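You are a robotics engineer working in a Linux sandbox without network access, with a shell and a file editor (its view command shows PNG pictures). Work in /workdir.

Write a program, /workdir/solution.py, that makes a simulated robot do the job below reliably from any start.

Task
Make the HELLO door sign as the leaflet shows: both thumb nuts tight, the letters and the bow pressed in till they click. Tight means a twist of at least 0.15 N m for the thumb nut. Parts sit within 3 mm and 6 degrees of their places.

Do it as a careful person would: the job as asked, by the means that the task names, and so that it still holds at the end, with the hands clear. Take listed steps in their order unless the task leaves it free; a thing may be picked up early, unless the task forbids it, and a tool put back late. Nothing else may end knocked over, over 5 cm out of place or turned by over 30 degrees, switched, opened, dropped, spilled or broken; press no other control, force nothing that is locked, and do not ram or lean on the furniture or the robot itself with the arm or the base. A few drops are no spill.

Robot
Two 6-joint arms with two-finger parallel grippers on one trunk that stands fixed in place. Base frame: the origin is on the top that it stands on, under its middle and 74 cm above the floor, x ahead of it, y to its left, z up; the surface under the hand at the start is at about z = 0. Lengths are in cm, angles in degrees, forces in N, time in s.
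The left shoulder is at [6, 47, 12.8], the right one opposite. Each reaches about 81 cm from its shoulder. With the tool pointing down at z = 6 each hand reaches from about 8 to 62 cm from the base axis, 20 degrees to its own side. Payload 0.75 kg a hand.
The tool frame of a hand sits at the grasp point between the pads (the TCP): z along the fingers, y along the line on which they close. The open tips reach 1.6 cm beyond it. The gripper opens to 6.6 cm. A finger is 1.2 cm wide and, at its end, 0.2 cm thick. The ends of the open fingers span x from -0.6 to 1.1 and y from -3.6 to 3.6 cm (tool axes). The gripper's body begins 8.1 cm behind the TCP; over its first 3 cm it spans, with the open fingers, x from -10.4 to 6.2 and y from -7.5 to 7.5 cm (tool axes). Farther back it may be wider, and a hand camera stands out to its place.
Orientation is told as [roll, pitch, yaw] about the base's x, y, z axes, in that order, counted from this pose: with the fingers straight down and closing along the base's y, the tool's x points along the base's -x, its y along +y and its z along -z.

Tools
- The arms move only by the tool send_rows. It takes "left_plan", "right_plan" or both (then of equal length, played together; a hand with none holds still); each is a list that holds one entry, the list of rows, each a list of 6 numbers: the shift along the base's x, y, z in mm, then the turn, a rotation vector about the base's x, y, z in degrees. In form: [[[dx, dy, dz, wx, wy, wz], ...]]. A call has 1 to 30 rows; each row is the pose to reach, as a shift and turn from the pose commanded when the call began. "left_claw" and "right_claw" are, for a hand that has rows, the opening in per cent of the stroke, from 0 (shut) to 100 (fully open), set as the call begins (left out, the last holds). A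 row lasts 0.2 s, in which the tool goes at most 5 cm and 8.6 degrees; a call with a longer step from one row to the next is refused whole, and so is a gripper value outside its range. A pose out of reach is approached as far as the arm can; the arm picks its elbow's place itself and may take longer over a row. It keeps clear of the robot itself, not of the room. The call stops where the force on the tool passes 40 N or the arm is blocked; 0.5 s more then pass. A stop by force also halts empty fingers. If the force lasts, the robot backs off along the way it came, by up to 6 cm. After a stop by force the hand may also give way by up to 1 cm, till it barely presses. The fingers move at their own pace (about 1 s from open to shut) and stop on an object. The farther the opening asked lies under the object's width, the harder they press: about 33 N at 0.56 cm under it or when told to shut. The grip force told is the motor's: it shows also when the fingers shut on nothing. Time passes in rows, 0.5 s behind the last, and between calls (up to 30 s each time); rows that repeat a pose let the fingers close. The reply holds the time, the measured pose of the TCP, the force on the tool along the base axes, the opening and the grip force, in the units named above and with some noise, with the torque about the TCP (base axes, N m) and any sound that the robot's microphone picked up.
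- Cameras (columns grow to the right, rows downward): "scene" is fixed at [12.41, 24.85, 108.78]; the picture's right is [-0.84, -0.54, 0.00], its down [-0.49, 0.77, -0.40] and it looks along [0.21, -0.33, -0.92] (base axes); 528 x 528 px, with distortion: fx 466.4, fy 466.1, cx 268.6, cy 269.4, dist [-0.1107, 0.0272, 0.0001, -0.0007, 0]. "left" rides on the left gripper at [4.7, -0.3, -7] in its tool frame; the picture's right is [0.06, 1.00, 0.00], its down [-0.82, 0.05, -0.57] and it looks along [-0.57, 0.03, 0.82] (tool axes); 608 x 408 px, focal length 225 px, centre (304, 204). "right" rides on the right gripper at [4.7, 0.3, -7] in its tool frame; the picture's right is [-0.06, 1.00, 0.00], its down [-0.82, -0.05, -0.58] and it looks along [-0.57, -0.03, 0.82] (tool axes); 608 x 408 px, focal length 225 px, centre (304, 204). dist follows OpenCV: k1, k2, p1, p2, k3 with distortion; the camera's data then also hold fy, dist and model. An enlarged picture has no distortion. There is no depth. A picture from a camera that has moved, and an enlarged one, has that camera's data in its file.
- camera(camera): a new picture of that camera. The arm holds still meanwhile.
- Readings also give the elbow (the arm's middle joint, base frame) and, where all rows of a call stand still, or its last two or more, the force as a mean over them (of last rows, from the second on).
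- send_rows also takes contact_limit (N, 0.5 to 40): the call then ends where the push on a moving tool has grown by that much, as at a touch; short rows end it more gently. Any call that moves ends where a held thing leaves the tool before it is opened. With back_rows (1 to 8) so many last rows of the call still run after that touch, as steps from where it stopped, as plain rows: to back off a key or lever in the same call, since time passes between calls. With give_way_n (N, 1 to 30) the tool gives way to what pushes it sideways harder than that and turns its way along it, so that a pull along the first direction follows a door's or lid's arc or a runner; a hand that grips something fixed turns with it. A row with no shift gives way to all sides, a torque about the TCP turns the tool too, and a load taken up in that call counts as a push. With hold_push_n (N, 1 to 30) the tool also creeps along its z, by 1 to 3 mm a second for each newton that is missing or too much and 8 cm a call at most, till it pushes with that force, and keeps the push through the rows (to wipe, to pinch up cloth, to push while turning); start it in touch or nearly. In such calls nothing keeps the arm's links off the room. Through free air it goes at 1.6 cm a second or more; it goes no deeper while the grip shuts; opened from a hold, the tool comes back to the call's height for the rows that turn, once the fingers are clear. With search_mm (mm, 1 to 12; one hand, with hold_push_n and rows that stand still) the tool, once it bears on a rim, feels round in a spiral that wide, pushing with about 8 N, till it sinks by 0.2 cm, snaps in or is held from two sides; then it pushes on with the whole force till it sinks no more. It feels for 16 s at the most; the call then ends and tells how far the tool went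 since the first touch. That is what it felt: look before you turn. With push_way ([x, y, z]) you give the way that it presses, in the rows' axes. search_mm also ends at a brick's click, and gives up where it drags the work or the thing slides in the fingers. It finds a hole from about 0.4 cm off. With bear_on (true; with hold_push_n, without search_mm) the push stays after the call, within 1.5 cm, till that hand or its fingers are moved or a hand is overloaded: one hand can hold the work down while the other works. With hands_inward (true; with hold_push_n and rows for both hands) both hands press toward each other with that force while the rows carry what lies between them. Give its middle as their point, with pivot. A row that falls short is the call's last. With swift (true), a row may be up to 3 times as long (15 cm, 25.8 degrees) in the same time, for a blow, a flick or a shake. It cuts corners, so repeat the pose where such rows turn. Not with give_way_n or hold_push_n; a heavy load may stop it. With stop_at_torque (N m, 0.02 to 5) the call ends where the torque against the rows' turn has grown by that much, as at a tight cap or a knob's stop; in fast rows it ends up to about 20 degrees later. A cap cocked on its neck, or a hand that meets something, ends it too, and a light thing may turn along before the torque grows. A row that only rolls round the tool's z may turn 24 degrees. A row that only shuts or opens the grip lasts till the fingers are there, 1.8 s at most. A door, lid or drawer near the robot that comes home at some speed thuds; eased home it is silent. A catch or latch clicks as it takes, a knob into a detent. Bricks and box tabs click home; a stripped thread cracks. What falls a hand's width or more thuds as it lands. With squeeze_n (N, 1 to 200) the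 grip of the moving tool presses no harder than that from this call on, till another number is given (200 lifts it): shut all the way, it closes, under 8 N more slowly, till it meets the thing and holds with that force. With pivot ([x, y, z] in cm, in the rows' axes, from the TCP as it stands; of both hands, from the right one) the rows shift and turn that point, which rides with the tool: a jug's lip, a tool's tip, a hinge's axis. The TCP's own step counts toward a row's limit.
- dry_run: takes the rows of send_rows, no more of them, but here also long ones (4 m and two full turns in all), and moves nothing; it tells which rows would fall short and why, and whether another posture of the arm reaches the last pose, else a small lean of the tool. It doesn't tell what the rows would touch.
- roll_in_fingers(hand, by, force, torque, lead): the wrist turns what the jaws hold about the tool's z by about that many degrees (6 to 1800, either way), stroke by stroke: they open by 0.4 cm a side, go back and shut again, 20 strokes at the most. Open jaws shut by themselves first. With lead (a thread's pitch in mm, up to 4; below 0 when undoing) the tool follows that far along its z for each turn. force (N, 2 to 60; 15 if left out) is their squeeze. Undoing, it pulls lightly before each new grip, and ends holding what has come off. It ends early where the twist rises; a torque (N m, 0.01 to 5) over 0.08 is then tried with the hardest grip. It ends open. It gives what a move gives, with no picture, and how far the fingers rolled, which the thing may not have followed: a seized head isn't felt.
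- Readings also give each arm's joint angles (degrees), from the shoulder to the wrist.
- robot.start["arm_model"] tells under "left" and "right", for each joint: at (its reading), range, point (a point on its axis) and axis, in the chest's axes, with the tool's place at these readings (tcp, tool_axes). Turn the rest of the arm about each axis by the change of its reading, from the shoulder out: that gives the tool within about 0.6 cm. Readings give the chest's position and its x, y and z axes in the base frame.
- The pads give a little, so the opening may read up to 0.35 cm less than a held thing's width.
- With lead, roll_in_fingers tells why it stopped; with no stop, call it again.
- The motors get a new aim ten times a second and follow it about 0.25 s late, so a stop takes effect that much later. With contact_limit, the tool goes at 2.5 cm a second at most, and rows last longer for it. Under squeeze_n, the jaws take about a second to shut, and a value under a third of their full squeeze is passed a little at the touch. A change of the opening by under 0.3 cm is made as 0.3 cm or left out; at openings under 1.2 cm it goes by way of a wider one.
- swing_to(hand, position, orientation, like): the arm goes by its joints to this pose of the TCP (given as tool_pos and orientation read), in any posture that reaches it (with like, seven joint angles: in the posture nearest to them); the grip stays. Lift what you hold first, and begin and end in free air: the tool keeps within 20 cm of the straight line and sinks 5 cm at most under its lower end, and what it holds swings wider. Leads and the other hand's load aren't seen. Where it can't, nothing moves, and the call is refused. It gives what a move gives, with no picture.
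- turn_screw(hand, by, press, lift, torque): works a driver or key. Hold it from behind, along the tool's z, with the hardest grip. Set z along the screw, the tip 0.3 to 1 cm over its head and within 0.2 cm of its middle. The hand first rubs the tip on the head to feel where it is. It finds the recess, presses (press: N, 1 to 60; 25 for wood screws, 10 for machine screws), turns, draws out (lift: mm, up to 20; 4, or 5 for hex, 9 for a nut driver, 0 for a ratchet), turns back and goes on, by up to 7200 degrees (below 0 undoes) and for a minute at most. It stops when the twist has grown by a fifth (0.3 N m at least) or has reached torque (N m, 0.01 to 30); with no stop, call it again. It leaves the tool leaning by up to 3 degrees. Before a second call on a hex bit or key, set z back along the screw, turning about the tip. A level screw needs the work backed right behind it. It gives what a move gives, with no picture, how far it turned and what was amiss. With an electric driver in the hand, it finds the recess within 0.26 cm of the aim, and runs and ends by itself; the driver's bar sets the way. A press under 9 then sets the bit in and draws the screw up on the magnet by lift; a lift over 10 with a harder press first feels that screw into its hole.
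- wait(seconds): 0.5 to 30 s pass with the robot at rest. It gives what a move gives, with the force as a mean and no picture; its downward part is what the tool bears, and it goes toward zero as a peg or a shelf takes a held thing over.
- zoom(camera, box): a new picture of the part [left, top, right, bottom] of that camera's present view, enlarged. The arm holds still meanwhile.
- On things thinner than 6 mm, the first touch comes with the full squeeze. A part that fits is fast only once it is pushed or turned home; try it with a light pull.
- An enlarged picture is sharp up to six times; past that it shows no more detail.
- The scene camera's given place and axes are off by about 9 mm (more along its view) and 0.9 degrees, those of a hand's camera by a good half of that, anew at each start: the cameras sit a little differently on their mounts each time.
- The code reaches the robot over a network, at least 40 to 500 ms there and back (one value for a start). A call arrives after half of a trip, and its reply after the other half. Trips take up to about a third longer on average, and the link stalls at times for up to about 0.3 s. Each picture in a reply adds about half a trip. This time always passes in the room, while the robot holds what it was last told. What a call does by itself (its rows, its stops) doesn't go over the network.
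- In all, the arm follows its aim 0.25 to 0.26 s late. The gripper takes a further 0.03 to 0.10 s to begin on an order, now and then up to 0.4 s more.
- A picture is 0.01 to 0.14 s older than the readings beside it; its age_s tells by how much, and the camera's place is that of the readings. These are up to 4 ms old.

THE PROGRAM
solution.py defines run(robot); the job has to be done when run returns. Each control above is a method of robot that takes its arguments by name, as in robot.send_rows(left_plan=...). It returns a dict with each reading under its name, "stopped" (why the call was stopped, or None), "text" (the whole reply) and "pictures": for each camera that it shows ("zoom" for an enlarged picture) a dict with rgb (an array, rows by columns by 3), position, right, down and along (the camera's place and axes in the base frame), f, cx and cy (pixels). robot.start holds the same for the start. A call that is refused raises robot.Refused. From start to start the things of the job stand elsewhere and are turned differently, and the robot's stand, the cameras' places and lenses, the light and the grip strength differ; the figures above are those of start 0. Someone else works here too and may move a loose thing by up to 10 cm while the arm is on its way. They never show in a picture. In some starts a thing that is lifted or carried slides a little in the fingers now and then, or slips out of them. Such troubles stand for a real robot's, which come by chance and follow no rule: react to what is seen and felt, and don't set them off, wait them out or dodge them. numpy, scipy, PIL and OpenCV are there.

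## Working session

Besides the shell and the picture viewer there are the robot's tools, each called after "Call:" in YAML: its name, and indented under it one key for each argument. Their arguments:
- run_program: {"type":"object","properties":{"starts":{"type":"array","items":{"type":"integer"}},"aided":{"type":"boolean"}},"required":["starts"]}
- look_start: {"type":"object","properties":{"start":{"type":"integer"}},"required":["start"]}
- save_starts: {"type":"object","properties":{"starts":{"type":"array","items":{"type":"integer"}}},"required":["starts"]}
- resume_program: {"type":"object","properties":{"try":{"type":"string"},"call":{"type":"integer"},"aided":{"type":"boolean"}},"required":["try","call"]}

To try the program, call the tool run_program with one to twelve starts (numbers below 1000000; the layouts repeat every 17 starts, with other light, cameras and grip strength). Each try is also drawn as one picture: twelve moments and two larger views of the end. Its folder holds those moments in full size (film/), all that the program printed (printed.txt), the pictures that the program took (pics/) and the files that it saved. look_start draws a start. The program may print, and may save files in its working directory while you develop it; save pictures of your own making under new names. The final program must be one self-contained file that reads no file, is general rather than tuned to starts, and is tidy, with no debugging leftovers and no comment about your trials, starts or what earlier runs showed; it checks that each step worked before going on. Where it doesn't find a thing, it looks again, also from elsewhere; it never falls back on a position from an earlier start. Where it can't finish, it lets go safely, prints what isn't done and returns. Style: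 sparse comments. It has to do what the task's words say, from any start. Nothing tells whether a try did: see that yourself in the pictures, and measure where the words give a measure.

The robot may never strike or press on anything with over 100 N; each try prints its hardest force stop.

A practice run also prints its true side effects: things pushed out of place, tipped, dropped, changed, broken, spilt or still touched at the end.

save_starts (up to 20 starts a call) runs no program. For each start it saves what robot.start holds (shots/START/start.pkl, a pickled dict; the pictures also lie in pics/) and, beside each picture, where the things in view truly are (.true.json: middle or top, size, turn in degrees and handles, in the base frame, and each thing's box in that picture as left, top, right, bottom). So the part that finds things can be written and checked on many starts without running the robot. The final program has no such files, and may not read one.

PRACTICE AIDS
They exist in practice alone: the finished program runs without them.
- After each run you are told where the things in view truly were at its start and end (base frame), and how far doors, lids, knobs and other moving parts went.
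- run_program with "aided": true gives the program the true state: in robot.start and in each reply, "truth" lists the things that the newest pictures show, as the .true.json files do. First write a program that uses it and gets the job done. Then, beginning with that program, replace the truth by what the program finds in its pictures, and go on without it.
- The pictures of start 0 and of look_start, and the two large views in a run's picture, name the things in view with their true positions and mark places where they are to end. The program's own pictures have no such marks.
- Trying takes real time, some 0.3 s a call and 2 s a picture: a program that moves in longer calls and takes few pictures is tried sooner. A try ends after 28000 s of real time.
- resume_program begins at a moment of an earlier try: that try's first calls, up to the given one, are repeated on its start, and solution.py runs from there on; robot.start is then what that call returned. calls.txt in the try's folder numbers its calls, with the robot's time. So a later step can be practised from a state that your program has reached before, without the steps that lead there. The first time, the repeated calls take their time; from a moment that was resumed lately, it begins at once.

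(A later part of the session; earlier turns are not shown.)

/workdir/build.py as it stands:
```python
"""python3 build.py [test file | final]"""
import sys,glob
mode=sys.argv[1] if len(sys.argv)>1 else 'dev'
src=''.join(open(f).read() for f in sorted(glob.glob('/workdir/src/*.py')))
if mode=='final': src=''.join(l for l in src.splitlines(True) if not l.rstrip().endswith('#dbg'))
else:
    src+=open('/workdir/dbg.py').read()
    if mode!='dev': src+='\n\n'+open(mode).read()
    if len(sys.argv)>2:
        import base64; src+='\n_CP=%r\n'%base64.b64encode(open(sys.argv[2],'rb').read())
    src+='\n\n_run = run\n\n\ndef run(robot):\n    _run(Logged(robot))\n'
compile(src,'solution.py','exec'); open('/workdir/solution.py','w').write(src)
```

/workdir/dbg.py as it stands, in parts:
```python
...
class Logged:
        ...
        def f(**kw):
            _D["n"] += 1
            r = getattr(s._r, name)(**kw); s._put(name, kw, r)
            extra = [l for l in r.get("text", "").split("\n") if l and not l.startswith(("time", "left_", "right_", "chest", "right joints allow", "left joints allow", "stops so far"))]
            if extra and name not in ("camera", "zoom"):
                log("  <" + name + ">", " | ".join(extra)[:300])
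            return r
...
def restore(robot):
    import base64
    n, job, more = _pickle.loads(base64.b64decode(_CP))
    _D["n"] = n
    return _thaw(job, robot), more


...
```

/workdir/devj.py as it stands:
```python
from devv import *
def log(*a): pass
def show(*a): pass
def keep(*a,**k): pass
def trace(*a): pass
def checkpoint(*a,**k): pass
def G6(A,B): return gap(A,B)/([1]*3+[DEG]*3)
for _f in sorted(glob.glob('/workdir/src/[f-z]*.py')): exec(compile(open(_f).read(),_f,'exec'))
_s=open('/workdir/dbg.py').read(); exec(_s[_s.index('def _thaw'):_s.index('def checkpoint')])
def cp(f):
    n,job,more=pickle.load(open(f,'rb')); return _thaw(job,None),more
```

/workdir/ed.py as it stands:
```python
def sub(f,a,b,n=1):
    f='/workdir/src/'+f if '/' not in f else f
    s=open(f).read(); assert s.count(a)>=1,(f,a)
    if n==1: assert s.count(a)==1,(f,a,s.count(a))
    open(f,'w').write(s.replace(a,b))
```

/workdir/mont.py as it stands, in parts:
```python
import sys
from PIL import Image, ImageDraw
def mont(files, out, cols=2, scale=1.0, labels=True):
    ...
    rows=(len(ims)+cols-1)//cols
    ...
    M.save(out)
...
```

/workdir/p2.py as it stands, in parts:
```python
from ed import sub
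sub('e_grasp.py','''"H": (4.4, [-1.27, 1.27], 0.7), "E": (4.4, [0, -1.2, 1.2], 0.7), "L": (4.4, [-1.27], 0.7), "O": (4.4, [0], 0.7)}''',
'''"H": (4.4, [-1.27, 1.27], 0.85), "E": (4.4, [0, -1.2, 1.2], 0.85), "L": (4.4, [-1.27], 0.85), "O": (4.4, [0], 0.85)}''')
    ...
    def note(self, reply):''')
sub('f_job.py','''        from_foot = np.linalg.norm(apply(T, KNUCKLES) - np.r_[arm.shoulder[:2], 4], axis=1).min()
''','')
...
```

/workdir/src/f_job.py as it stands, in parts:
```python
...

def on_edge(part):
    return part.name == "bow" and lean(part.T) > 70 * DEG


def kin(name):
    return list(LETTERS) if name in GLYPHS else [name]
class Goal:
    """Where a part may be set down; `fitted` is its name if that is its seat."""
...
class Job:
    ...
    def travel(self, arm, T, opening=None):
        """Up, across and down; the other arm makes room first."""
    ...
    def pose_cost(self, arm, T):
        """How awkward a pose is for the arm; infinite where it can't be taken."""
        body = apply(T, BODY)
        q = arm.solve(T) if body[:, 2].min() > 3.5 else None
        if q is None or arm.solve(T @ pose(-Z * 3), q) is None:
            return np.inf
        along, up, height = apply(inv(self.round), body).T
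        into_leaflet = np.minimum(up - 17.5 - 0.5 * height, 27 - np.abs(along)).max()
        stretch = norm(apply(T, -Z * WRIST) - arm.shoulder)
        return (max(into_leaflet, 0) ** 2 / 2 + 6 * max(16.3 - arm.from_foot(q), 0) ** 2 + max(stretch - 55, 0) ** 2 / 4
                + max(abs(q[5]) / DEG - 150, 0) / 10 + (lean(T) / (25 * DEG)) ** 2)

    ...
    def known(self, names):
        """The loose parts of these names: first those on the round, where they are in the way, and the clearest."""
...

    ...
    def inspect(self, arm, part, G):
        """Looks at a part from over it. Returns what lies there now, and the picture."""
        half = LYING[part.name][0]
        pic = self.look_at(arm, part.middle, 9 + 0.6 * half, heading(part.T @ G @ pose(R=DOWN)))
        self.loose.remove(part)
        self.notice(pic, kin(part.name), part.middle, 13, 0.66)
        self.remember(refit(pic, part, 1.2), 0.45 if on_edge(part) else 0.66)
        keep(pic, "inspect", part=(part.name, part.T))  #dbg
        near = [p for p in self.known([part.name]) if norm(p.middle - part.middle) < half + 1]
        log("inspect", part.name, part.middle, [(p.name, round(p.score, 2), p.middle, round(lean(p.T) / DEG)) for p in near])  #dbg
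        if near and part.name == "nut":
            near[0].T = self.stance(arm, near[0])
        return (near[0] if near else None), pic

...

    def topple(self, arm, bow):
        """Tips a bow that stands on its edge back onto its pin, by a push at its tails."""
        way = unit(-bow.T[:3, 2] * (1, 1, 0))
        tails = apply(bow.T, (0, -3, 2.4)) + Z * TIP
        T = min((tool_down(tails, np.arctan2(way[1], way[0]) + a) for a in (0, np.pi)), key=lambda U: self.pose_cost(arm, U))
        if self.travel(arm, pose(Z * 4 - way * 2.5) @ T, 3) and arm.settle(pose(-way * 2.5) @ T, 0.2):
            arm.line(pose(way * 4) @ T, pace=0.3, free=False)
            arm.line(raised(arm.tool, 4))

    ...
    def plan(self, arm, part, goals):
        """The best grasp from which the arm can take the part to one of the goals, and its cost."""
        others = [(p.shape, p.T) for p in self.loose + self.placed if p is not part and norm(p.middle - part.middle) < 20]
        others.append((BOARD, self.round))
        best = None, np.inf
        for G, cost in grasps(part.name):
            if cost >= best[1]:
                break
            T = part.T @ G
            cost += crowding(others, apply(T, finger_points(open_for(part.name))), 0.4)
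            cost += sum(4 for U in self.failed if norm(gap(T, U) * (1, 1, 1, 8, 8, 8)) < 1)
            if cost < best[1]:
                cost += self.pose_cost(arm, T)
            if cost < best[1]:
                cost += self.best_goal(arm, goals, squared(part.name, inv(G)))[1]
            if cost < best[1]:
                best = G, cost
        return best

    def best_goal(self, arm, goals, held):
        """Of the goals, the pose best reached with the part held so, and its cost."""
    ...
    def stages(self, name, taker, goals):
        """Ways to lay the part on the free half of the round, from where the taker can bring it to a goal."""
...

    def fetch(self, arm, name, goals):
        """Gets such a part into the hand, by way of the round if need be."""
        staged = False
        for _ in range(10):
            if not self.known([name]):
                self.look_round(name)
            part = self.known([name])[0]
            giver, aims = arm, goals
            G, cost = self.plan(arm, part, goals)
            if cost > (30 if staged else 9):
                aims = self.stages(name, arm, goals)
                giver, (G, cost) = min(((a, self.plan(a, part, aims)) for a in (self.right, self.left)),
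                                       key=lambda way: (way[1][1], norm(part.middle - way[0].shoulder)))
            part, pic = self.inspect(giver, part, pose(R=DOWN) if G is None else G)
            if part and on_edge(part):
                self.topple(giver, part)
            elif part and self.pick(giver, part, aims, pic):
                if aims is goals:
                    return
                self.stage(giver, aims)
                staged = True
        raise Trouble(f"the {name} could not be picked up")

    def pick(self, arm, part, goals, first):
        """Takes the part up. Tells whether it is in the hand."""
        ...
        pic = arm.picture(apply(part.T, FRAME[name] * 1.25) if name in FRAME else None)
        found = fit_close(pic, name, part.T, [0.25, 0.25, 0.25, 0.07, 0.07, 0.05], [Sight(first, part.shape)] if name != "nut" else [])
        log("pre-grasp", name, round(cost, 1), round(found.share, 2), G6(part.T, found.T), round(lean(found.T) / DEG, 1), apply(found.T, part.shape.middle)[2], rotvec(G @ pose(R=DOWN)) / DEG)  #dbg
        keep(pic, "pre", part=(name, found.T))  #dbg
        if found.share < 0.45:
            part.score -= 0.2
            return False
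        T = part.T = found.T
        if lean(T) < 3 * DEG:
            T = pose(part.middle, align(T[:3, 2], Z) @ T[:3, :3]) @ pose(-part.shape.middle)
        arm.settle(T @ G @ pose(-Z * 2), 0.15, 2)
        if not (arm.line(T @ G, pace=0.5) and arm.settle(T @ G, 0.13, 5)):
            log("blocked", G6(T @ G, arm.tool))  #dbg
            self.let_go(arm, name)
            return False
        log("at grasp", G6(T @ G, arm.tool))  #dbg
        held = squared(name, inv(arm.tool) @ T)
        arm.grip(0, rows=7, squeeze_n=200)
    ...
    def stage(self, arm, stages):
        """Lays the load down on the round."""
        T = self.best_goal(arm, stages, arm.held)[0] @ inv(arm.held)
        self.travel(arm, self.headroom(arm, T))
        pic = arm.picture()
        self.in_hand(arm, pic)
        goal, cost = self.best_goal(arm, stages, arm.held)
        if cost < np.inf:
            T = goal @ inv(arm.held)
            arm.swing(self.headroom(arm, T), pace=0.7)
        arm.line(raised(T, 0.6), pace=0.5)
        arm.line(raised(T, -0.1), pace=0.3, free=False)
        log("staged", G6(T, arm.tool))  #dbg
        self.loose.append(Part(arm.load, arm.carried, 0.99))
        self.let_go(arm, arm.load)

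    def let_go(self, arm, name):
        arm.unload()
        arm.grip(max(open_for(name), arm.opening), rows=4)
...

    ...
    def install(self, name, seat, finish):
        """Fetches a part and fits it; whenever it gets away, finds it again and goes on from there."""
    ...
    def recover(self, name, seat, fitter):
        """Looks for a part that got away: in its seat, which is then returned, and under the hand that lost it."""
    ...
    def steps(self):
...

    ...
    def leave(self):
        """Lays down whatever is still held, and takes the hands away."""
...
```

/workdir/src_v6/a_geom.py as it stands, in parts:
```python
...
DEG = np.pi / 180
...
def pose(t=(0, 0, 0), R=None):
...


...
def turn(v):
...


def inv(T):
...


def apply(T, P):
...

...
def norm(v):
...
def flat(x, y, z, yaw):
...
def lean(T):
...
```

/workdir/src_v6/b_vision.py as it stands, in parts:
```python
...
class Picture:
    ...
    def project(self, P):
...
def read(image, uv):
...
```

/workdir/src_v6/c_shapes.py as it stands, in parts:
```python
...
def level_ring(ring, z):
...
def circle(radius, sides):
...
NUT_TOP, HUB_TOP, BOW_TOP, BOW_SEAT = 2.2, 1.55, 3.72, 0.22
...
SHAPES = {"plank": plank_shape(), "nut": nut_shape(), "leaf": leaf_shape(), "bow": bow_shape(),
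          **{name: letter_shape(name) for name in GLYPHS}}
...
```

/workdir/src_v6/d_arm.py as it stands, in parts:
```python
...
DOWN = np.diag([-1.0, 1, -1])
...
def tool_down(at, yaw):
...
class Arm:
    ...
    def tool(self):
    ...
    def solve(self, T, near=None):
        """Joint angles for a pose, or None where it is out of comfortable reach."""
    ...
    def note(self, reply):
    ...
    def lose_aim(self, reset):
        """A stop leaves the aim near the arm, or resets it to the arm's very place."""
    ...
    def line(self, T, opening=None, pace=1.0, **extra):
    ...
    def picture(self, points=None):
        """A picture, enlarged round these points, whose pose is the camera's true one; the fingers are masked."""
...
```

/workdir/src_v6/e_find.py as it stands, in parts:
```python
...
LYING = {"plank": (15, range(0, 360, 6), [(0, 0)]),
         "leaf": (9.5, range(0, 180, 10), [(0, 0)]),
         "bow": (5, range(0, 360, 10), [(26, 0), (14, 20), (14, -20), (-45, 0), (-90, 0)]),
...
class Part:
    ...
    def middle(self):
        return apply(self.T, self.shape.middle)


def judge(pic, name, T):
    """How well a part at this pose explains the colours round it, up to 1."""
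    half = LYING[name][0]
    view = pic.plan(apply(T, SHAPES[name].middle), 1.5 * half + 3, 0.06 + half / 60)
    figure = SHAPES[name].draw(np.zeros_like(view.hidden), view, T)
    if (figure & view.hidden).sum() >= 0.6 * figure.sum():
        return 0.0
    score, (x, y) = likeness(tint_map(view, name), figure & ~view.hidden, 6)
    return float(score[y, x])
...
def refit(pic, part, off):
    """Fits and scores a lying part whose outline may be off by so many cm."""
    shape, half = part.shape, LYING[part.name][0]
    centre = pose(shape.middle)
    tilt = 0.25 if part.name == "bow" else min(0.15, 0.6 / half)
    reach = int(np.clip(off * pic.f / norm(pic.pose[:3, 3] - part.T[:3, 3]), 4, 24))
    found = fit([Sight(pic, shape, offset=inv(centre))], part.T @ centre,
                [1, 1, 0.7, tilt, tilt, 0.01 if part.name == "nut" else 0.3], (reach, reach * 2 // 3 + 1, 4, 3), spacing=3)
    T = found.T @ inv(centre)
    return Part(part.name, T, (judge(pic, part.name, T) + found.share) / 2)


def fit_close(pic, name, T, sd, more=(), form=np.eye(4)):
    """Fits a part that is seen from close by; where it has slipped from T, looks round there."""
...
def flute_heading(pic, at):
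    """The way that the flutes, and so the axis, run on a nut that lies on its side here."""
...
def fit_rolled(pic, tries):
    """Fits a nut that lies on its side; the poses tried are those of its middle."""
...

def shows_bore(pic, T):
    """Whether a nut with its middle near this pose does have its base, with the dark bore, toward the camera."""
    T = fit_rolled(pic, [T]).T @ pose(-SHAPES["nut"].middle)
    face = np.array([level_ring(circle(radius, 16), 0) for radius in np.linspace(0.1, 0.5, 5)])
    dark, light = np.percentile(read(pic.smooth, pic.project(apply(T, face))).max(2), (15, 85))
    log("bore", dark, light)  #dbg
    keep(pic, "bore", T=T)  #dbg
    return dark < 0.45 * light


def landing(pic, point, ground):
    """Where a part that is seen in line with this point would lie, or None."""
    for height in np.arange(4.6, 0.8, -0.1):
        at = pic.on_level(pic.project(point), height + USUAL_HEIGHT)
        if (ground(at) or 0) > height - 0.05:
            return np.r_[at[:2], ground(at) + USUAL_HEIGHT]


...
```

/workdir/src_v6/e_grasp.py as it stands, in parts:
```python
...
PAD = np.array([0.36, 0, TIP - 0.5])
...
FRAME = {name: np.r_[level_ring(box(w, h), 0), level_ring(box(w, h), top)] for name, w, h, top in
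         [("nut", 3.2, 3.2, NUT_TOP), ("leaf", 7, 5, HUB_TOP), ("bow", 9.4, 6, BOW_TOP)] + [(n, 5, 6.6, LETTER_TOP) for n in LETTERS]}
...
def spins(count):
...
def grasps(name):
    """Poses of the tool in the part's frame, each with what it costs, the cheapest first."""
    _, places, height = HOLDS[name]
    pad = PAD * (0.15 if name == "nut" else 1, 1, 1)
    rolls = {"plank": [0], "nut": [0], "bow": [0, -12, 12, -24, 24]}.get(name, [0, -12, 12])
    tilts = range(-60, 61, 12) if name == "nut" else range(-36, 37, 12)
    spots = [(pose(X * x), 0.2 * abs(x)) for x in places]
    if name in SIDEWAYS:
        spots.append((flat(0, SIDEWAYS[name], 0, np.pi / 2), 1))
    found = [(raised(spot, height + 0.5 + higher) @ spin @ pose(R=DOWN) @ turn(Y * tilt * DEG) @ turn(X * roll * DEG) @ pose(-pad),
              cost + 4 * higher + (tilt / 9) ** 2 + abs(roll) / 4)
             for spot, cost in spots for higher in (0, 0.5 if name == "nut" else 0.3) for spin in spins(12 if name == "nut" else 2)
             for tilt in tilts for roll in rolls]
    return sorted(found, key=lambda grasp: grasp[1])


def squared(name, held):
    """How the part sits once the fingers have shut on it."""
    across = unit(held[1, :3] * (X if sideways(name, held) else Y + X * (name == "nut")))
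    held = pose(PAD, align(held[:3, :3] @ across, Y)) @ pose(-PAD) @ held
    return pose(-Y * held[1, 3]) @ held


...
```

```bash
cd /workdir && cat > /tmp/e.py <<'EOF'
from ed import sub
# finder
sub('e_find.py','"leaf": (9.5, range(0, 180, 10), [(0, 0)]),','"leaf": (9.5, range(0, 180, 10), [(0, 0), (38, 0), (-38, 0)]),')
sub('e_find.py','''    reach = int(np.clip(off * pic.f''','''    roll = tilt + (part.name == "leaf") * lean(part.T) / 2
    reach = int(np.clip(off * pic.f''')
sub('e_find.py','[1, 1, 0.7, tilt, tilt, 0.01','[1, 1, 0.7, roll, tilt, 0.01')
sub('e_find.py','''        return apply(self.T, self.shape.middle)

''','''        return apply(self.T, self.shape.middle)

    @property
    def overturned(self):
        return self.T[2, 2] < -0.5

    @property
    def on_edge(self):
        return self.name == "bow" and self.T[2, 1] < -0.93

''')
s=open('/workdir/src/e_find.py').read()
a=s.index('def shows_bore'); b=s.index('def landing')
s=s[:a]+'''def shows_bore(pic, T):
    """Whether the end of a nut, which lies in the plane of this pose, has the dark bore in its middle."""
    inner, outer = (read(pic.smooth, pic.project(apply(T, [level_ring(circle(r, 16), 0) for r in radii]))).max(2)
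                    for radii in ((0.1, 0.2, 0.3, 0.4), (0.6, 0.7)))
    log("bore", np.percentile(inner, 15), np.percentile(outer, 30))  #dbg
    return np.percentile(inner, 15) < 0.25 * np.percentile(outer, 30)


def turned_over(name, T):
    centre = pose(SHAPES[name].middle)
    return T @ centre @ turn(Y * np.pi) @ inv(centre)


'''+s[b:]
open('/workdir/src/e_find.py','w').write(s)

# grasps
sub('e_grasp.py','''BODY = ''','''# an overturned part: where the pads take it, and how far from upright (degrees) it may be let go to fall over
OVERTURNED = {"bow": (2.1, (62, 70, 78)), "nut": (1.1, (92, 100, 108))}
BODY = ''')
sub('e_grasp.py','''"bow": [0, -12, 12, -24, 24]}.get(name, [0, -12, 12])''','''**{n: [0, -12, 12, -24, 24] for n in ("bow", "leaf")}}.get(name, [0, -12, 12])''')
sub('e_grasp.py','''def squared(name, held):''','''def grasps_from_below(name):
    """Slanting grasps of an overturned part, which leave the hand room to slant the other way."""
    return [(pose(Z * OVERTURNED[name][0]) @ spin @ turn(Y * tilt * DEG) @ turn(X * roll * DEG) @ pose(-PAD), abs(roll) / 4)
            for roll in (0, -12, 12) for spin in spins(2) for tilt in (-54, -48, -42, -36, -30, 30, 36, 42, 48, 54)]


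def squared(name, held):''')

# job
sub('f_job.py','''def on_edge(part):
    return part.name == "bow" and lean(part.T) > 70 * DEG


''','')
sub('f_job.py','0.45 if on_edge(part) else 0.66','0.45 if part.on_edge else 0.66')
sub('f_job.py','''        body = apply(T, BODY)
        q = arm.solve(T) if body[:, 2].min() > 3.5 else None
        if q is None or arm.solve(T @ pose(-Z * 3), q) is None:
            return np.inf
        along, up, height = apply(inv(self.round), body).T
''','''        along, up, height = apply(inv(self.round) @ T, BODY).T
        over_sign = (np.abs(along) < 18) & (np.abs(up - 3) < 11) & bool(self.placed)
        q = arm.solve(T) if np.all(height > 1.4 + 2.6 * over_sign) else None
        if q is None or arm.solve(T @ pose(-Z * 3), q) is None:
            return np.inf
''')
s=open('/workdir/src/f_job.py').read()
a=s.index('        if near and part.name == "nut":'); b=s.index('    def topple')
s=s[:a]+'''        if near and part.name in ("nut", "bow"):
            near[0].T = (self.nut_stance if part.name == "nut" else self.bow_stance)(arm, near[0])
        return (near[0] if near else None), pic

    def bow_stance(self, arm, bow):
        """The bow's pose by an enlarged picture, which shows whether its pin is down or up."""
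        pic = arm.picture(apply(bow.T, FRAME["bow"] * 1.25))
        fits = [fit_close(pic, "bow", T, [0.3, 0.3, 0.3, 0.1, 0.1, 0.05]) for T in (bow.T, turned_over("bow", bow.T))]
        best = max(fits, key=lambda f: f.share)
        log("stance", [(round(f.share, 2), f.T[:3, 2]) for f in fits])  #dbg
        return best.T if best.share > 0.6 else bow.T

    def nut_stance(self, arm, nut):
        """A nut's pose by enlarged pictures; the bore tells its ends apart."""
        base = pose(-nut.shape.middle)
        frame = nut.middle + 1.5 * apply(base, FRAME["nut"])
        pic = arm.picture(frame)
        upright = nut.T if nut.T[2, 2] > 0.7 else pose(nut.middle) @ base
        standing = fit_close(pic, "nut", upright, [0.3, 0.3, 0.3, 0.1, 0.1, 0.05])
        log("stance", round(standing.share, 2), G6(nut.T, standing.T))  #dbg
        if standing.share > 0.6 and shows_bore(pic, standing.T @ pose(Z * NUT_TOP)):
            out = nut.middle - arm.shoulder
            return turned_over("nut", flat(*standing.T[:3, 3], np.arctan2(out[1], out[0])))
        if standing.share > 0.75:
            return standing.T
        along = flat(*nut.middle, flute_heading(pic, nut.middle))
        rolled = fit_rolled(pic, [along @ S @ turn(Y * np.pi / 2) for S in spins(2)])
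        log("rolled", round(rolled.share, 2), rolled.T[:3, 3], rolled.T[:3, 2])  #dbg
        if rolled.share < max(standing.share - 0.1, 0.48):
            return upright
        ends = [rolled.T, rolled.T @ turn(Y * np.pi)]
        views = [tool_down(T[:3, 3] - 7 * T[:3, 2] + 8 * Z, np.arctan2(T[1, 2], T[0, 2])) for T in ends]
        near = int(np.argmin([self.pose_cost(arm, T) for T in views]))
        self.travel(arm, views[near])
        pic = arm.picture(frame)
        return ends[near if shows_bore(pic, fit_rolled(pic, [ends[near]]).T @ base) else 1 - near] @ base

'''+s[b:]
open('/workdir/src/f_job.py','w').write(s)
sub('f_job.py','for G, cost in grasps(part.name):','for G, cost in (grasps_from_below if part.overturned else grasps)(part.name):')
sub('f_job.py','''    def fetch(self, arm, name, goals):''','''    def tippings(self, name):
        """Ways to stand an overturned part on the free half of the round so that, let go, it falls onto another side."""
        shape, angles = SHAPES[name], OVERTURNED[name][1]
        tipped = [(S @ turn(Y * way * angle * DEG) @ pose(-shape.middle), 1.5 * (angle - angles[0]))
                  for angle in angles for way in (1, -1) for S in spins(12)]
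        return [Goal(self.round @ pose((0, -9.5, -apply(T, shape.a)[:, 2].min())) @ T, cost=cost) for T, cost in tipped]

    def fetch(self, arm, name, goals):''')
sub('f_job.py','''            part = self.known([name])[0]
            giver, aims = arm, goals
            G, cost = self.plan(arm, part, goals)
            if cost > (30 if staged else 9):
                aims = self.stages(name, arm, goals)
                giver, (G, cost) = min(((a, self.plan(a, part, aims)) for a in (self.right, self.left)),
                                       key=lambda way: (way[1][1], norm(part.middle - way[0].shoulder)))
            part, pic = self.inspect(giver, part, pose(R=DOWN) if G is None else G)
            if part and on_edge(part):
                self.topple(giver, part)
            elif part and self.pick(giver, part, aims, pic):
''','''            known = self.known([name])[0]
            giver, aims = arm, goals
            G, cost = self.plan(arm, known, goals)
            if cost > (30 if staged else 9):
                aims = self.tippings(name) if known.overturned else self.stages(name, arm, goals)
                giver, (G, cost) = min(((a, self.plan(a, known, aims)) for a in (self.right, self.left)),
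                                       key=lambda way: (way[1][1], norm(known.middle - way[0].shoulder)))
            part, pic = self.inspect(giver, known, pose(R=DOWN) if G is None else G)
            if part and part.on_edge:
                self.topple(giver, part)
            elif part and part.overturned == known.overturned and self.pick(giver, part, aims, pic):
''')
sub('f_job.py','if lean(T) < 3 * DEG:\n','if T[2, 2] > np.cos(3 * DEG):\n')
sub('f_job.py','''        self.loose.append(Part(arm.load, arm.carried, 0.99))
        self.let_go(arm, arm.load)
''','''        self.loose.append(Part(arm.load, arm.carried, 0.99))
        self.let_go(arm, arm.load)
        if lean(self.loose[-1].T) > 45 * DEG:
            arm.line(arm.tool @ pose(-Z * 4.5), pace=0.4, free=False)
''')
EOF
python3 /tmp/e.py; cat > g_tip.py <<'EOF'
from devj import *
import time
j,_=cp('runs/035_start56/cp_held9.pkl')
j.loose=[]; j.failed=[]
rng=np.random.default_rng(0)
for name in ('bow','nut'):
  for at in [(29.4,11.3,2.0),(26.5,-7.8,3.2),(20,15,1.2),(35,20,2),(35,-9,5.6),(42,-2,3.3),(45,-9,5.1),(30,-30,2),(50,-45,2)]:
    out=[]
    for yaw in range(0,180,30) if name=='bow' else [0]:
        t=time.time()
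        sh=SHAPES[name]; r=[]
        for a in (j.right,j.left):
            o=np.array(at)-a.shoulder
            T=turned_over(name,flat(*at,yaw*DEG if name=='bow' else np.arctan2(o[1],o[0]))@pose(-sh.middle*Z)); p=Part(name,T)
            aims=j.tippings(name); G,c=j.plan(a,p,aims)
            if G is not None:
                g,_=j.best_goal(a,aims,inv(G)); r.append((round(c),a.side[0],round(lean(T@G)/DEG),round(lean(g@G)/DEG),round(np.arccos(g[2,2])/DEG)))
        out.append(min(r) if r else None)
    print(name,at,out,round(time.time()-t,1))
EOF
python3 g_tip.py
```

```text
bow (29.4, 11.3, 2.0) [(33, 'l', 36, 66, 78), (33, 'l', 36, 66, 78), (37, 'l', 32, 34, 62), (37, 'l', 32, 34, 62), None, None] 0.2
bow (26.5, -7.8, 3.2) [(22, 'r', 42, 68, 70), (22, 'r', 42, 68, 70), (32, 'r', 54, 48, 78), (34, 'r', 30, 72, 78), (22, 'r', 42, 68, 70), (22, 'r', 42, 68, 70)] 0.7
bow (20, 15, 1.2) [(34, 'l', 30, 72, 78), (34, 'l', 30, 72, 78), (34, 'l', 30, 72, 78), (34, 'l', 30, 72, 78), None, None] 0.2
bow (35, 20, 2) [(33, 'l', 36, 66, 78), (33, 'l', 36, 66, 78), (37, 'l', 32, 34, 62), None, None, (37, 'l', 32, 34, 62)] 0.2
bow (35, -9, 5.6) [(12, 'r', 48, 70, 62), (12, 'r', 48, 70, 62), (25, 'r', 43, 69, 70), (32, 'l', 54, 48, 78), (25, 'r', 43, 69, 70), (12, 'r', 48, 70, 62)] 0.9
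bow (42, -2, 3.3) [(28, 'l', 42, 68, 70), (43, 'r', 30, 72, 78), (44, 'r', 30, 72, 78), (43, 'r', 30, 72, 78), (43, 'r', 30, 72, 78), (43, 'r', 32, 88, 62)] 0.1
bow (45, -9, 5.1) [(32, 'r', 54, 48, 78), (32, 'r', 54, 48, 78), (32, 'r', 54, 48, 78), (32, 'r', 54, 48, 78), (32, 'l', 54, 48, 78), (32, 'l', 54, 48, 78)] 0.4
bow (30, -30, 2) [(33, 'r', 36, 66, 78), (33, 'r', 36, 66, 78), (33, 'r', 36, 66, 78), (33, 'r', 36, 66, 78), (33, 'r', 36, 66, 78), (33, 'r', 36, 66, 78)] 0.3
bow (50, -45, 2) [(34, 'r', 30, 72, 78), (33, 'r', 36, 66, 78), (33, 'r', 36, 66, 78), (33, 'r', 36, 66, 78), (33, 'r', 36, 66, 78), (33, 'r', 36, 66, 78)] 0.3
nut (29.4, 11.3, 2.0) [(6, 'l', 48, 40, 92)] 0.2
nut (26.5, -7.8, 3.2) [(6, 'r', 48, 40, 92)] 0.4
nut (20, 15, 1.2) [(24, 'r', 42, 38, 100)] 0.2
nut (35, 20, 2) [(6, 'l', 48, 40, 92)] 0.1
nut (35, -9, 5.6) [(8, 'l', 54, 34, 92)] 0.3
nut (42, -2, 3.3) [(27, 'l', 42, 38, 100)] 0.2
nut (45, -9, 5.1) [(6, 'l', 48, 40, 92)] 0.3
nut (30, -30, 2) [(6, 'r', 48, 40, 92)] 0.2
nut (50, -45, 2) [(6, 'r', 48, 40, 92)] 0.3
```

```bash
cd /workdir && cat > /tmp/e.py <<'EOF'
from ed import sub
sub('e_grasp.py','''# an overturned part: where the pads take it, and how far from upright (degrees) it may be let go to fall over
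OVERTURNED = {"bow": (2.1, (62, 70, 78)), "nut": (1.1, (92, 100, 108))}''','''# an overturned part: where the pads take it, and how far from upright (degrees) it may be let go, the best first
OVERTURNED = {"bow": (2.1, (62, 70, 78, 180)), "nut": (1.1, (92, 100, 108, 180))}''')
sub('e_grasp.py','for spin in spins(2) for tilt in (-54, -48, -42, -36, -30, 30, 36, 42, 48, 54)]','for spin in spins(2) for tilt in range(-54, 55, 6)]')
sub('e_grasp.py','"""Slanting grasps of an overturned part, which leave the hand room to slant the other way."""','"""Grasps of an overturned part; the slanting ones leave the hand room to slant the other way."""')
EOF
python3 /tmp/e.py; python3 g_tip.py | head -4 | cut -c1-200; cat > x16.py <<'EOF'
def run(robot):
    j, more = restore(robot)
    a = j.right if j.right.load else j.left
    a.note(robot.start)
    a.lose_aim(True)
    name, seat, finish = j.steps()[len(j.placed)]
    try:
        j.recover(name, seat, j.right)
        j.install(name, seat, finish)
        print("done")
    except (Trouble, robot.Refused) as trouble:
        print(f"Stopped: {trouble}.")
    j.leave()
EOF
python3 - <<'EOF'
from devj import *
import pickle
for f in ['runs/035_start56/cp_held9.pkl','runs/035_start56/cp_step9.pkl','runs/035_start51/cp_held8.pkl']:
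    print(f,pickle.load(open(f,'rb'))[0])
EOF
```

```text
bow (29.4, 11.3, 2.0) [(33, 'l', 36, 66, 78), (33, 'l', 36, 66, 78), (37, 'l', 32, 32, 180), (37, 'l', 32, 32, 180), (178, 'l', 18, 18, 180), (178, 'l', 18, 18, 180)] 4.1
bow (26.5, -7.8, 3.2) [(22, 'r', 42, 68, 70), (22, 'r', 42, 68, 70), (32, 'r', 54, 48, 78), (34, 'r', 30, 72, 78), (22, 'r', 42, 68, 70), (22, 'r', 42, 68, 70)] 5.7
bow (20, 15, 1.2) [(34, 'l', 30, 72, 78), (34, 'l', 30, 72, 78), (34, 'l', 30, 72, 78), (34, 'l', 30, 72, 78), (178, 'l', 18, 18, 180), (178, 'l', 18, 18, 180)] 3.3
bow (35, 20, 2) [(33, 'l', 36, 66, 78), (33, 'l', 36, 66, 78), (37, 'l', 32, 32, 180), (178, 'l', 18, 18, 180), (178, 'l', 18, 18, 180), (37, 'l', 32, 32, 180)] 2.5
runs/035_start56/cp_held9.pkl 714
runs/035_start56/cp_step9.pkl 566
runs/035_start51/cp_held8.pkl 531
```

```bash
cd /workdir && cat > x16.py <<'EOF'
def run(robot):
    j, more = restore(robot)
    a = j.right
    name, seat, finish = j.steps()[len(j.placed)]
    a.load = name
    j.loose = [p for p in j.loose if p.name != name]
    for b in (j.left, j.right):
        b.note(robot.start)
        b.lose_aim(b is a)
    try:
        j.recover(name, seat, j.right)
        for name, seat, finish in j.steps()[len(j.placed):]:
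            j.install(name, seat, finish)
        print("done")
    except (Trouble, robot.Refused) as trouble:
        print(f"Stopped: {trouble}.")
    j.leave()
EOF
python3 build.py x16.py runs/035_start56/cp_step9.pkl
```

```text
(no output)
```

Call:
resume_program:
  try: "035_start56"
  call: 578

```text
start 56: the program ran to its end; ended at 1358 s after 77 calls; force stops 0; side effects: none; picture: runs/036_start56/film.png
truly, at the start (base frame, cm): sign plank middle [50.5, 20.5, 1.5], turned -90.0 degrees; leaf spray middle [39.4, 25.6, 1.7], turned -86.0 degrees; thumb nut middle [56.8, -39.4, 1.1], turned -167.0 degrees; thumb nut middle [48.4, -46.0, 2.0], turned -66.0 degrees; h-shaped letter middle [51.0, -35.8, 1.8], turned 49.0 degrees; e-shaped letter middle [37.0, -42.6, 1.8], turned -153.0 degrees; l-shaped letter middle [25.7, -48.6, 1.8], turned -58.0 degrees; l-shaped letter middle [20.3, -30.2, 1.8], turned 94.0 degrees; o-shaped letter middle [22.2, -38.6, 1.8], turned -20.0 degrees; yellow bow middle [24.7, 14.9, 2.6], turned 73.0 degrees; door round middle [38.4, -9.0, 2.5], turned -90.0 degrees; sign board middle [38.0, -9.0, 1.4], turned -90.0 degrees; door sign leaflet middle [68.4, -15.0, 13.3], turned -88.0 degrees
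truly, at the end (base frame, cm): sign plank middle [35.1, -9.0, 2.7], turned -90.0 degrees; leaf spray middle [45.6, -9.0, 2.9], turned -90.0 degrees; thumb nut middle [35.0, 4.1, 4.4], turned -140.0 degrees; thumb nut middle [35.1, -22.1, 4.4], turned -152.0 degrees; h-shaped letter middle [35.1, -0.6, 3.7], turned 90.0 degrees; e-shaped letter middle [35.1, -4.8, 3.7], turned -89.0 degrees; l-shaped letter middle [35.1, -9.0, 3.7], turned -90.0 degrees; l-shaped letter middle [35.2, -13.2, 3.7], turned -90.0 degrees; o-shaped letter middle [35.2, -17.4, 3.7], turned 90.0 degrees; yellow bow middle [44.4, -9.0, 4.2], turned -90.0 degrees
done
```

```bash
cd /workdir && cut -c1-200 runs/036_start56/log.txt; python3 build.py x16.py runs/035_start51/cp_held8.pkl
```

```text
[572 1204s] inspect bow [29.45 12.04  3.23] [('bow', 0.85, array([28.94, 11.92,  3.16]), 13)]
[573 1204s] stance [(0.62, array([ 0.08, -0.21,  0.97])), (0.88, array([-0.02,  0.02, -1.  ]))]
[576 1218s] inspect bow [28.94 12.12  2.6 ] [('bow', 0.88, array([29.07, 12.54,  2.2 ]), 1)]
[577 1218s] stance [(0.94, array([ 0.02,  0.  , -1.  ])), (0.83, array([-0.11, -0.04,  0.99]))]
[579 1225s] pre-grasp bow 36.8 0.94 [ 0.03 -0.02  0.18  0.47  0.15 -0.34] 1.3 2.03 [162.61  -4.58  43.57]
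[586 1236s] at grasp [-0.05 -0.08 -0.27  0.44  0.1  -0.15]
[587 1239s] gripped 0.7 [ 0.28 -0.26 -0.56  0.71  0.01  0.32]
[593 1257s] inspect bow [29.07 12.58  2.03] [('bow', 0.88, array([29.05, 11.09,  2.37]), 2)]
[594 1257s] stance [(0.9, array([-0.02,  0.02, -1.  ])), (0.57, array([ 0.11, -0.21,  0.97]))]
[596 1265s] pre-grasp bow 32.2 0.58 [-0.34 -0.48  0.13  0.69  0.53 -0.15] 2.3 2.43 [-160.38    0.     81.72]
[604 1278s] at grasp [-0.    0.02 -0.12 -0.3  -0.3  -0.09]
[605 1280s] gripped 1.22 [-0.4   0.32 -0.36 -1.01 -0.88  0.25]
[610 1292s] in hand bow 0.77 124 [ 0.02 -0.16  0.53 -3.34 -0.78 -0.21] [0.42 0.26 0.29]
[613 1298s] staged [ 0.48 -0.08 -0.52  0.74  0.03  0.47]
[618 1309s] inspect bow [26.58 -7.12  7.25] []
[620 1317s] inspect bow [14.62 -1.97  2.82] [('bow', 0.9, array([14.28, -2.18,  2.71]), 22)]
[621 1317s] stance [(0.91, array([-0.38, -0.08,  0.92])), (0.64, array([ 0.37,  0.25, -0.89]))]
[623 1322s] pre-grasp bow 1.4 0.78 [-0.11  0.25  0.06  0.7  -1.54 -0.41] 24.5 2.8 [0. 0. 0.]
[625 1326s] at grasp [-0.02 -0.02 -0.07 -0.12  0.04 -0.12]
[626 1328s] gripped 1.17 [-0.02  0.   -0.09 -0.12  0.03 -0.12]
[627 1330s] checkpoint held9
[630 1337s] round 0.94 214 [ 0.07 -0.01 -0.01 -0.05 -0.08 -0.28] [0.07 0.01 0.01 0.08 0.15 0.16]
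[631 1337s] in hand bow 0.92 202 [-0.12  0.04  0.03  0.52  1.66 -0.04] [0.26 0.23 0.08]
[631 1337s] mouth 0.99 77 [-0.1   0.01  0.01  0.   -0.01  0.  ] [0.01 0.01 0.03 0.11 0.11 0.11]
[631 1337s] sign 0.87 625 [-0.03 -0.   -0.01 -0.05 -0.11  0.06] [0.02 0.01 0.01 0.05 0.09 0.1 ]
[634 1342s] in hand bow 0.93 162 [ 0.    0.   -0.02  0.08  0.01  0.06] [0.3  0.29 0.11]
[635 1342s] sign 0.75 481 [-0.11  0.    0.04  0.02 -0.02  0.03] [0.02 0.01 0.01 0.07 0.09 0.13]
[635 1342s] HOVER bow [-0.08  0.    0.05  0.    0.   -0.03]
[637 1346s] PECK bow 0.17 [44.57 -7.04] [-5.6 -6.8 -1.9]
[638 1348s] PECK bow 0.71 [44.69 -7.02] [-6.6 -7.  -4.1]
[638 1348s] ENTERED bow 0 [-0.04  0.1   0.87  0.11 -0.43  0.06]
[639 1350s]   <send_rows> heard: snap
[639 1350s] down [-0.08  0.12 -0.07  0.21 -0.33  0.2 ] [10.5 10.5  7.3]
[642 1353s] seated? bow 0.94 222 [-0.02  0.07  0.01  0.88 -0.02 -0.22]
```

Call:
resume_program:
  try: "035_start51"
  call: 533

```text
start 51: the program ran to its end; ended at 1394 s after 78 calls; force stops 0; side effects: none; picture: runs/037_start51/film.png
truly, at the start (base frame, cm): sign plank middle [50.5, 20.5, 1.5], turned -90.0 degrees; leaf spray middle [37.3, 24.5, 1.7], turned -52.0 degrees; thumb nut middle [40.2, -47.6, 2.0], turned 76.0 degrees; thumb nut middle [20.9, -35.0, 2.0], turned 80.0 degrees; h-shaped letter middle [55.4, -34.4, 1.8], turned 94.0 degrees; e-shaped letter middle [46.3, -49.0, 1.8], turned -136.0 degrees; l-shaped letter middle [59.0, -41.6, 0.9], turned -36.0 degrees; l-shaped letter middle [28.0, -45.6, 1.8], turned 47.0 degrees; o-shaped letter middle [50.2, -42.2, 1.8], turned 53.0 degrees; yellow bow middle [18.3, 12.4, 1.7], turned -173.0 degrees
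truly, at the end (base frame, cm): sign plank middle [35.5, -9.1, 2.7], turned -89.0 degrees; leaf spray middle [46.0, -8.8, 2.9], turned 91.0 degrees; thumb nut middle [35.8, -22.1, 4.4], turned -21.0 degrees; thumb nut middle [35.1, 4.1, 4.4], turned 42.0 degrees; h-shaped letter middle [35.3, -0.7, 3.7], turned 92.0 degrees; e-shaped letter middle [35.4, -4.9, 3.7], turned -89.0 degrees; l-shaped letter middle [35.7, -13.3, 3.7], turned -89.0 degrees; l-shaped letter middle [35.5, -9.1, 3.7], turned -89.0 degrees; o-shaped letter middle [35.8, -17.5, 3.7], turned -89.0 degrees; yellow bow middle [44.7, -8.8, 4.2], turned -88.0 degrees
done
```

```bash
cd /workdir && cut -c1-200 runs/037_start51/log.txt
```

```text
[535 1238s] round 0.76 355 [ 0.05  0.01  0.03  0.08 -0.07  0.02] [0.03 0.02 0.02 0.12 0.14 0.11]
[536 1238s] seated? leaf 0.12 625 [ 0.09 -0.03  0.02  0.18  0.16  0.04]
[540 1245s] inspect leaf [36.68 -5.99  4.98] [('leaf', 0.78, array([36.64, -5.97,  4.98]), 47)]
[542 1249s] pre-grasp leaf 8.6 0.73 [-0.09 -0.34 -0.05 -1.01 -0.    0.01] 45.6 4.71 [-18.58  18.58 176.81]
[545 1255s] at grasp [-0.09 -0.01  0.05 -0.2   0.01 -0.08]
[546 1258s] gripped 2.63 [-0.05 -0.03 -0.05 -0.1   0.08 -0.14]
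[547 1260s] checkpoint held8
[551 1267s] round 0.9 244 [-0.    0.09 -0.03 -0.05 -0.06 -0.04] [0.02 0.01 0.01 0.07 0.1  0.1 ]
[552 1267s] in hand leaf 0.84 564 [-0.02  0.23 -0.11 10.96  0.09  2.45] [0.23 0.13 0.06]
[552 1267s] mouth 0.98 183 [ 0.02  0.01  0.04  0.   -0.04  0.01] [0.01 0.01 0.02 0.11 0.11 0.11]
[552 1267s] sign 0.83 729 [ 0.01  0.   -0.01  0.05  0.06 -0.04] [0.02 0.01 0.01 0.04 0.07 0.07]
[555 1272s] in hand leaf 0.85 510 [ 0.    0.   -0.    0.34 -0.15 -0.11] [0.27 0.16 0.06]
[556 1272s] sign 0.71 442 [ 0.    0.02  0.02  0.14  0.01 -0.08] [0.02 0.01 0.01 0.1  0.09 0.11]
[556 1272s] HOVER leaf [-0.01  0.01  0.03  0.    0.   -0.04]
[562 1284s] PECK leaf 0.15 [43.93 -6.95] [-2.8 -3.2  0.8]
[563 1286s] PECK leaf 0.17 [43.92 -6.94] [-3.9 -4.5  1.7]
[564 1292s]   <send_rows> the right tool went since the first touch: [-0.04, -0.02, -1.53] | stopped in row 3 (right hand): it sank and bears again, or is held from two sides; the commanded pose is no
[564 1292s] felt [1.8  2.1  7.88]
[564 1292s] PECK leaf 1.69 [43.99 -6.88] [1.8  2.1  7.88]
[564 1292s] ENTERED leaf 0 [ 0.02 -0.04  0.11 -0.36  0.08  0.06]
[564 1292s] down [ 0.02 -0.04  0.11 -0.36  0.08  0.06] [1.8  2.1  7.88]
[567 1296s] seated? leaf 0.85 606 [ 0.03 -0.13  0.12  0.51  0.08 -0.52]
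[571 1306s] inspect bow [16.12 14.5   3.67] [('bow', 0.86, array([16.16, 14.03,  2.73]), 25)]
[572 1306s] stance [(0.87, array([-0.41, -0.02,  0.91])), (0.52, array([ 0.42, -0.18, -0.89]))]
[574 1314s] pre-grasp bow 4.1 0.92 [ 0.01 -0.26 -0.25 -1.11 -0.55 -0.17] 23.7 2.6 [0. 0. 0.]
[578 1322s] at grasp [ 0.09  0.04 -0.14  0.13  0.1  -0.05]
[579 1324s] gripped 1.2 [ 0.05  0.04 -0.04  0.17  0.1  -0.14]
[580 1327s] checkpoint held9
[584 1342s] round 0.89 257 [-0.02  0.07 -0.05 -0.   -0.03 -0.04] [0.06 0.01 0.01 0.08 0.15 0.17]
[585 1342s] in hand bow 0.92 202 [ 0.   -0.02 -0.17 -0.29 -0.75  0.06] [0.26 0.22 0.08]
[585 1342s] mouth 0.98 82 [-0.05 -0.01  0.02  0.01 -0.01 -0.  ] [0.01 0.01 0.03 0.11 0.11 0.11]
[585 1342s] sign 0.87 704 [-0.02 -0.    0.    0.02 -0.06  0.06] [0.02 0.01 0.01 0.05 0.08 0.1 ]
[588 1348s] in hand bow 0.92 171 [-0.02  0.01  0.01  0.51  0.59 -0.15] [0.3  0.26 0.1 ]
[589 1348s] sign 0.83 624 [-0.04  0.01  0.05  0.06 -0.02  0.  ] [0.02 0.01 0.01 0.06 0.08 0.11]
[589 1348s] HOVER bow [-0.02  0.01  0.05  0.    0.   -0.06]
[602 1372s] PECK bow 0.05 [44.07 -6.67] [-11.5 -11.4  -3.2]
[603 1374s] PECK bow 0.05 [44.17 -6.63] [-1.8 -0.9  3.4]
[604 1382s]   <send_rows> the right tool went since the first touch: [-0.34, -0.49, -1.65] | heard: snap | stopped in row 3 (right hand): it sank and bears again, or is held from two sides; the comman
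[604 1382s] felt [ 3.28  3.7  10.21]
[604 1382s] PECK bow 1.69 [43.86 -7.05] [ 3.28  3.7  10.21]
[604 1382s] ENTERED bow 0 [ 0.22 -0.18 -0.11  0.29  0.29  0.16]
[604 1382s] down [ 0.22 -0.18 -0.11  0.29  0.29  0.16] [ 3.28  3.7  10.21]
[607 1386s] seated? bow 0.89 228 [ 0.25 -0.06  0.02  0.97  0.03  0.16]
```

```bash
cd /workdir && ls runs/036_start56/ runs/036_start56/pics runs/036_start56/film | head -90; sed -n 1,60p runs/036_start56/calls.txt | tail -32; cat g_t4.py
```

```text
runs/036_start56/:
calls.txt
cp_held9.pkl
film
film.png
k0570_001_lost.pkl
k0572_002_inspect.pkl
k0576_005_inspect.pkl
k0579_009_pre.pkl
k0593_010_inspect.pkl
k0596_014_pre.pkl
k0618_016_inspect.pkl
k0620_017_inspect.pkl
k0623_021_pre.pkl
k0631_023_enter.pkl
k0642_030_seated.pkl
log.pkl
log.txt
o0573_003bow.jpg
o0573_004bow.jpg
o0577_006bow.jpg
o0577_007bow.jpg
o0579_008bow.jpg
o0594_011bow.jpg
o0594_012bow.jpg
o0596_013bow.jpg
o0610_015bow.jpg
o0621_018bow.jpg
o0621_019bow.jpg
o0623_020bow.jpg
o0630_022round.jpg
o0631_024bow.jpg
o0631_025mouth.jpg
o0631_026sign.jpg
o0634_027bow.jpg
o0635_028sign.jpg
o0642_029bow.jpg
pics
printed.txt
solution.py
trace.pkl

runs/036_start56/film:
00_0s.png
01_45s.png
02_96s.png
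03_138s.png
04_194s.png
05_320s.png
06_443s.png
07_685s.png
08_802s.png
09_941s.png
10_1172s.png
11_1358s.png

runs/036_start56/pics:
641_right.json
641_right.png
643_right.json
643_right.png
644_zoom.json
644_zoom.png
647_left.json
647_left.png
648_zoom.json
648_zoom.png
650_zoom.json
650_zoom.png
665_right.json
665_right.png
666_zoom.json
666_zoom.png
668_zoom.json
668_zoom.png
682_right.json
682_right.png
691_right.json
691_right.png
693_right.json
693_right.png
694_zoom.json
694_zoom.png
696_zoom.json
696_zoom.png
703_right.json
703_right.png
704_zoom.json
704_zoom.png
707_zoom.json
29 64.4 s send_rows
30 66.2 s send_rows
31 67.7 s send_rows
32 70.1 s send_rows
33 72.0 s send_rows
34 74.0 s send_rows
35 78.2 s send_rows
36 78.4 s camera
37 80.4 s send_rows
38 82.6 s send_rows
39 84.3 s send_rows
40 86.1 s send_rows
41 88.2 s send_rows
42 90.0 s send_rows
43 95.7 s send_rows
44 100.1 s send_rows
45 100.4 s camera
46 103.3 s send_rows
47 103.5 s camera
48 105.3 s send_rows
49 107.1 s send_rows
50 109.5 s send_rows
51 111.4 s send_rows
52 113.2 s send_rows
53 115.1 s send_rows
54 117.0 s send_rows
55 117.2 s camera
56 119.2 s send_rows
57 121.2 s send_rows
58 123.2 s send_rows
59 125.0 s send_rows
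60 126.7 s send_rows
from devj import *
import sys
d,side=sys.argv[1],sys.argv[2]
j,m=cp(f'runs/{d}/cp_step1.pkl')
a=getattr(j,side); a.__dict__.pop('shoulder',None)
F=open(f'runs/{d}/log.pkl','rb'); R=[]
while True:
    try: R.append(pickle.load(F))
    except EOFError: break
for n in sum((list(range(*map(int,s.split('-')))) for s in sys.argv[3:]),[]):
    if R[n][0]!='send_rows' or side+'_plan' not in R[n][1]: print(n,R[n][0]); continue
    a.note(R[n][2]); kw=R[n][1]; print(n,len(kw[side+'_plan'][0]),'%4s'%str(kw.get(side+'_claw',''))[:4],'%3s'%kw.get('squeeze_n',''),'o',a.opening,R[n][2][side+'_finger_force'],a.tool[:3,3].round(2),'q5 %.1f'%(a.q[5]/DEG),'tw %.2f'%a.twist(),'F',(a.tool[:3,:3].T@a.force).round(0),'S' if R[n][2]['stopped'] else '')
```

```bash
cd /workdir && python3 - <<'EOF'
from devj import *
j,m=cp('runs/035_start56/cp_step9.pkl'); a=j.right
F=open('runs/036_start56/log.pkl','rb'); R=[]
while True:
    try: R.append(pickle.load(F))
    except EOFError: break
for n in range(603,621):
    r=R[n-566]
    if r[0]!='send_rows' or 'right_plan' not in r[1]: print(n,r[0]); continue
    a.note(r[2]); print(n,len(r[1]['right_plan'][0]),a.opening,a.tool[:3,3].round(1),a.tool[:3,2].round(2),a.tool[:3,0].round(2),a.force.round(0))
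EOF
cd runs/036_start56; python3 ../../mont.py ../../m.png 3 0.8 o0579_008bow.jpg o0596_013bow.jpg o0610_015bow.jpg pics/682_right.png pics/691_right.png pics/693_right.png
```

```text
603 4 2.99 [28.2 10.2  4.3] [ 0.76  0.28 -0.58] [-0.57 -0.15 -0.81] [0. 6. 0.]
604 4 3.02 [28.2 10.   4.1] [ 0.76  0.28 -0.58] [-0.57 -0.15 -0.81] [-1.  0.  2.]
605 7 1.22 [28.1 10.3  4.6] [ 0.77  0.29 -0.58] [-0.56 -0.14 -0.82] [-0.  8.  4.]
606 6 1.17 [28.2 10.2  7.7] [ 0.77  0.29 -0.58] [-0.56 -0.14 -0.82] [ 1.  8. -1.]
607 5 1.17 [28.2 10.1 10. ] [ 0.76  0.29 -0.58] [-0.56 -0.14 -0.81] [-1. -7. -2.]
608 30 1.17 [25.6 -4.5 12.4] [ 0.66 -0.34 -0.67] [ 0.52 -0.44  0.73] [ 1. 10. -2.]
609 5 1.17 [25.6 -5.3 12.1] [ 0.64 -0.37 -0.67] [ 0.59 -0.34  0.74] [ 1.  2. -1.]
610 camera
611 5 1.17 [25.2 -5.  12.1] [ 0.62 -0.39 -0.68] [ 0.57 -0.38  0.73] [ 0. -3. -1.]
612 7 1.17 [25.1 -5.   7.6] [ 0.62 -0.39 -0.68] [ 0.57 -0.38  0.73] [-1. -1. -0.]
613 5 1.17 [25.1 -4.8  7.6] [ 0.63 -0.38 -0.68] [ 0.56 -0.39  0.73] [-2. -8.  3.]
614 4 2.99 [25.1 -4.8  7.5] [ 0.62 -0.38 -0.68] [ 0.56 -0.39  0.73] [-1. -1.  2.]
615 6 2.99 [22.8 -3.4 10.2] [ 0.62 -0.38 -0.68] [ 0.56 -0.39  0.73] [ 0. -3. -1.]
616 8 2.99 [20.  -1.7 13.5] [ 0.62 -0.38 -0.68] [ 0.56 -0.39  0.73] [ 0. -7. -2.]
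617 10 6.58 [27.2 -7.6 19.3] [ 0.15 -0.08 -0.98] [ 0.86 -0.48  0.17] [-3. -4. -4.]
618 camera
619 27 6.58 [13.9 -1.8 14.8] [-0.17  0.04 -0.98] [-0.96  0.21  0.17] [ 0.  2. -0.]
620 camera
```

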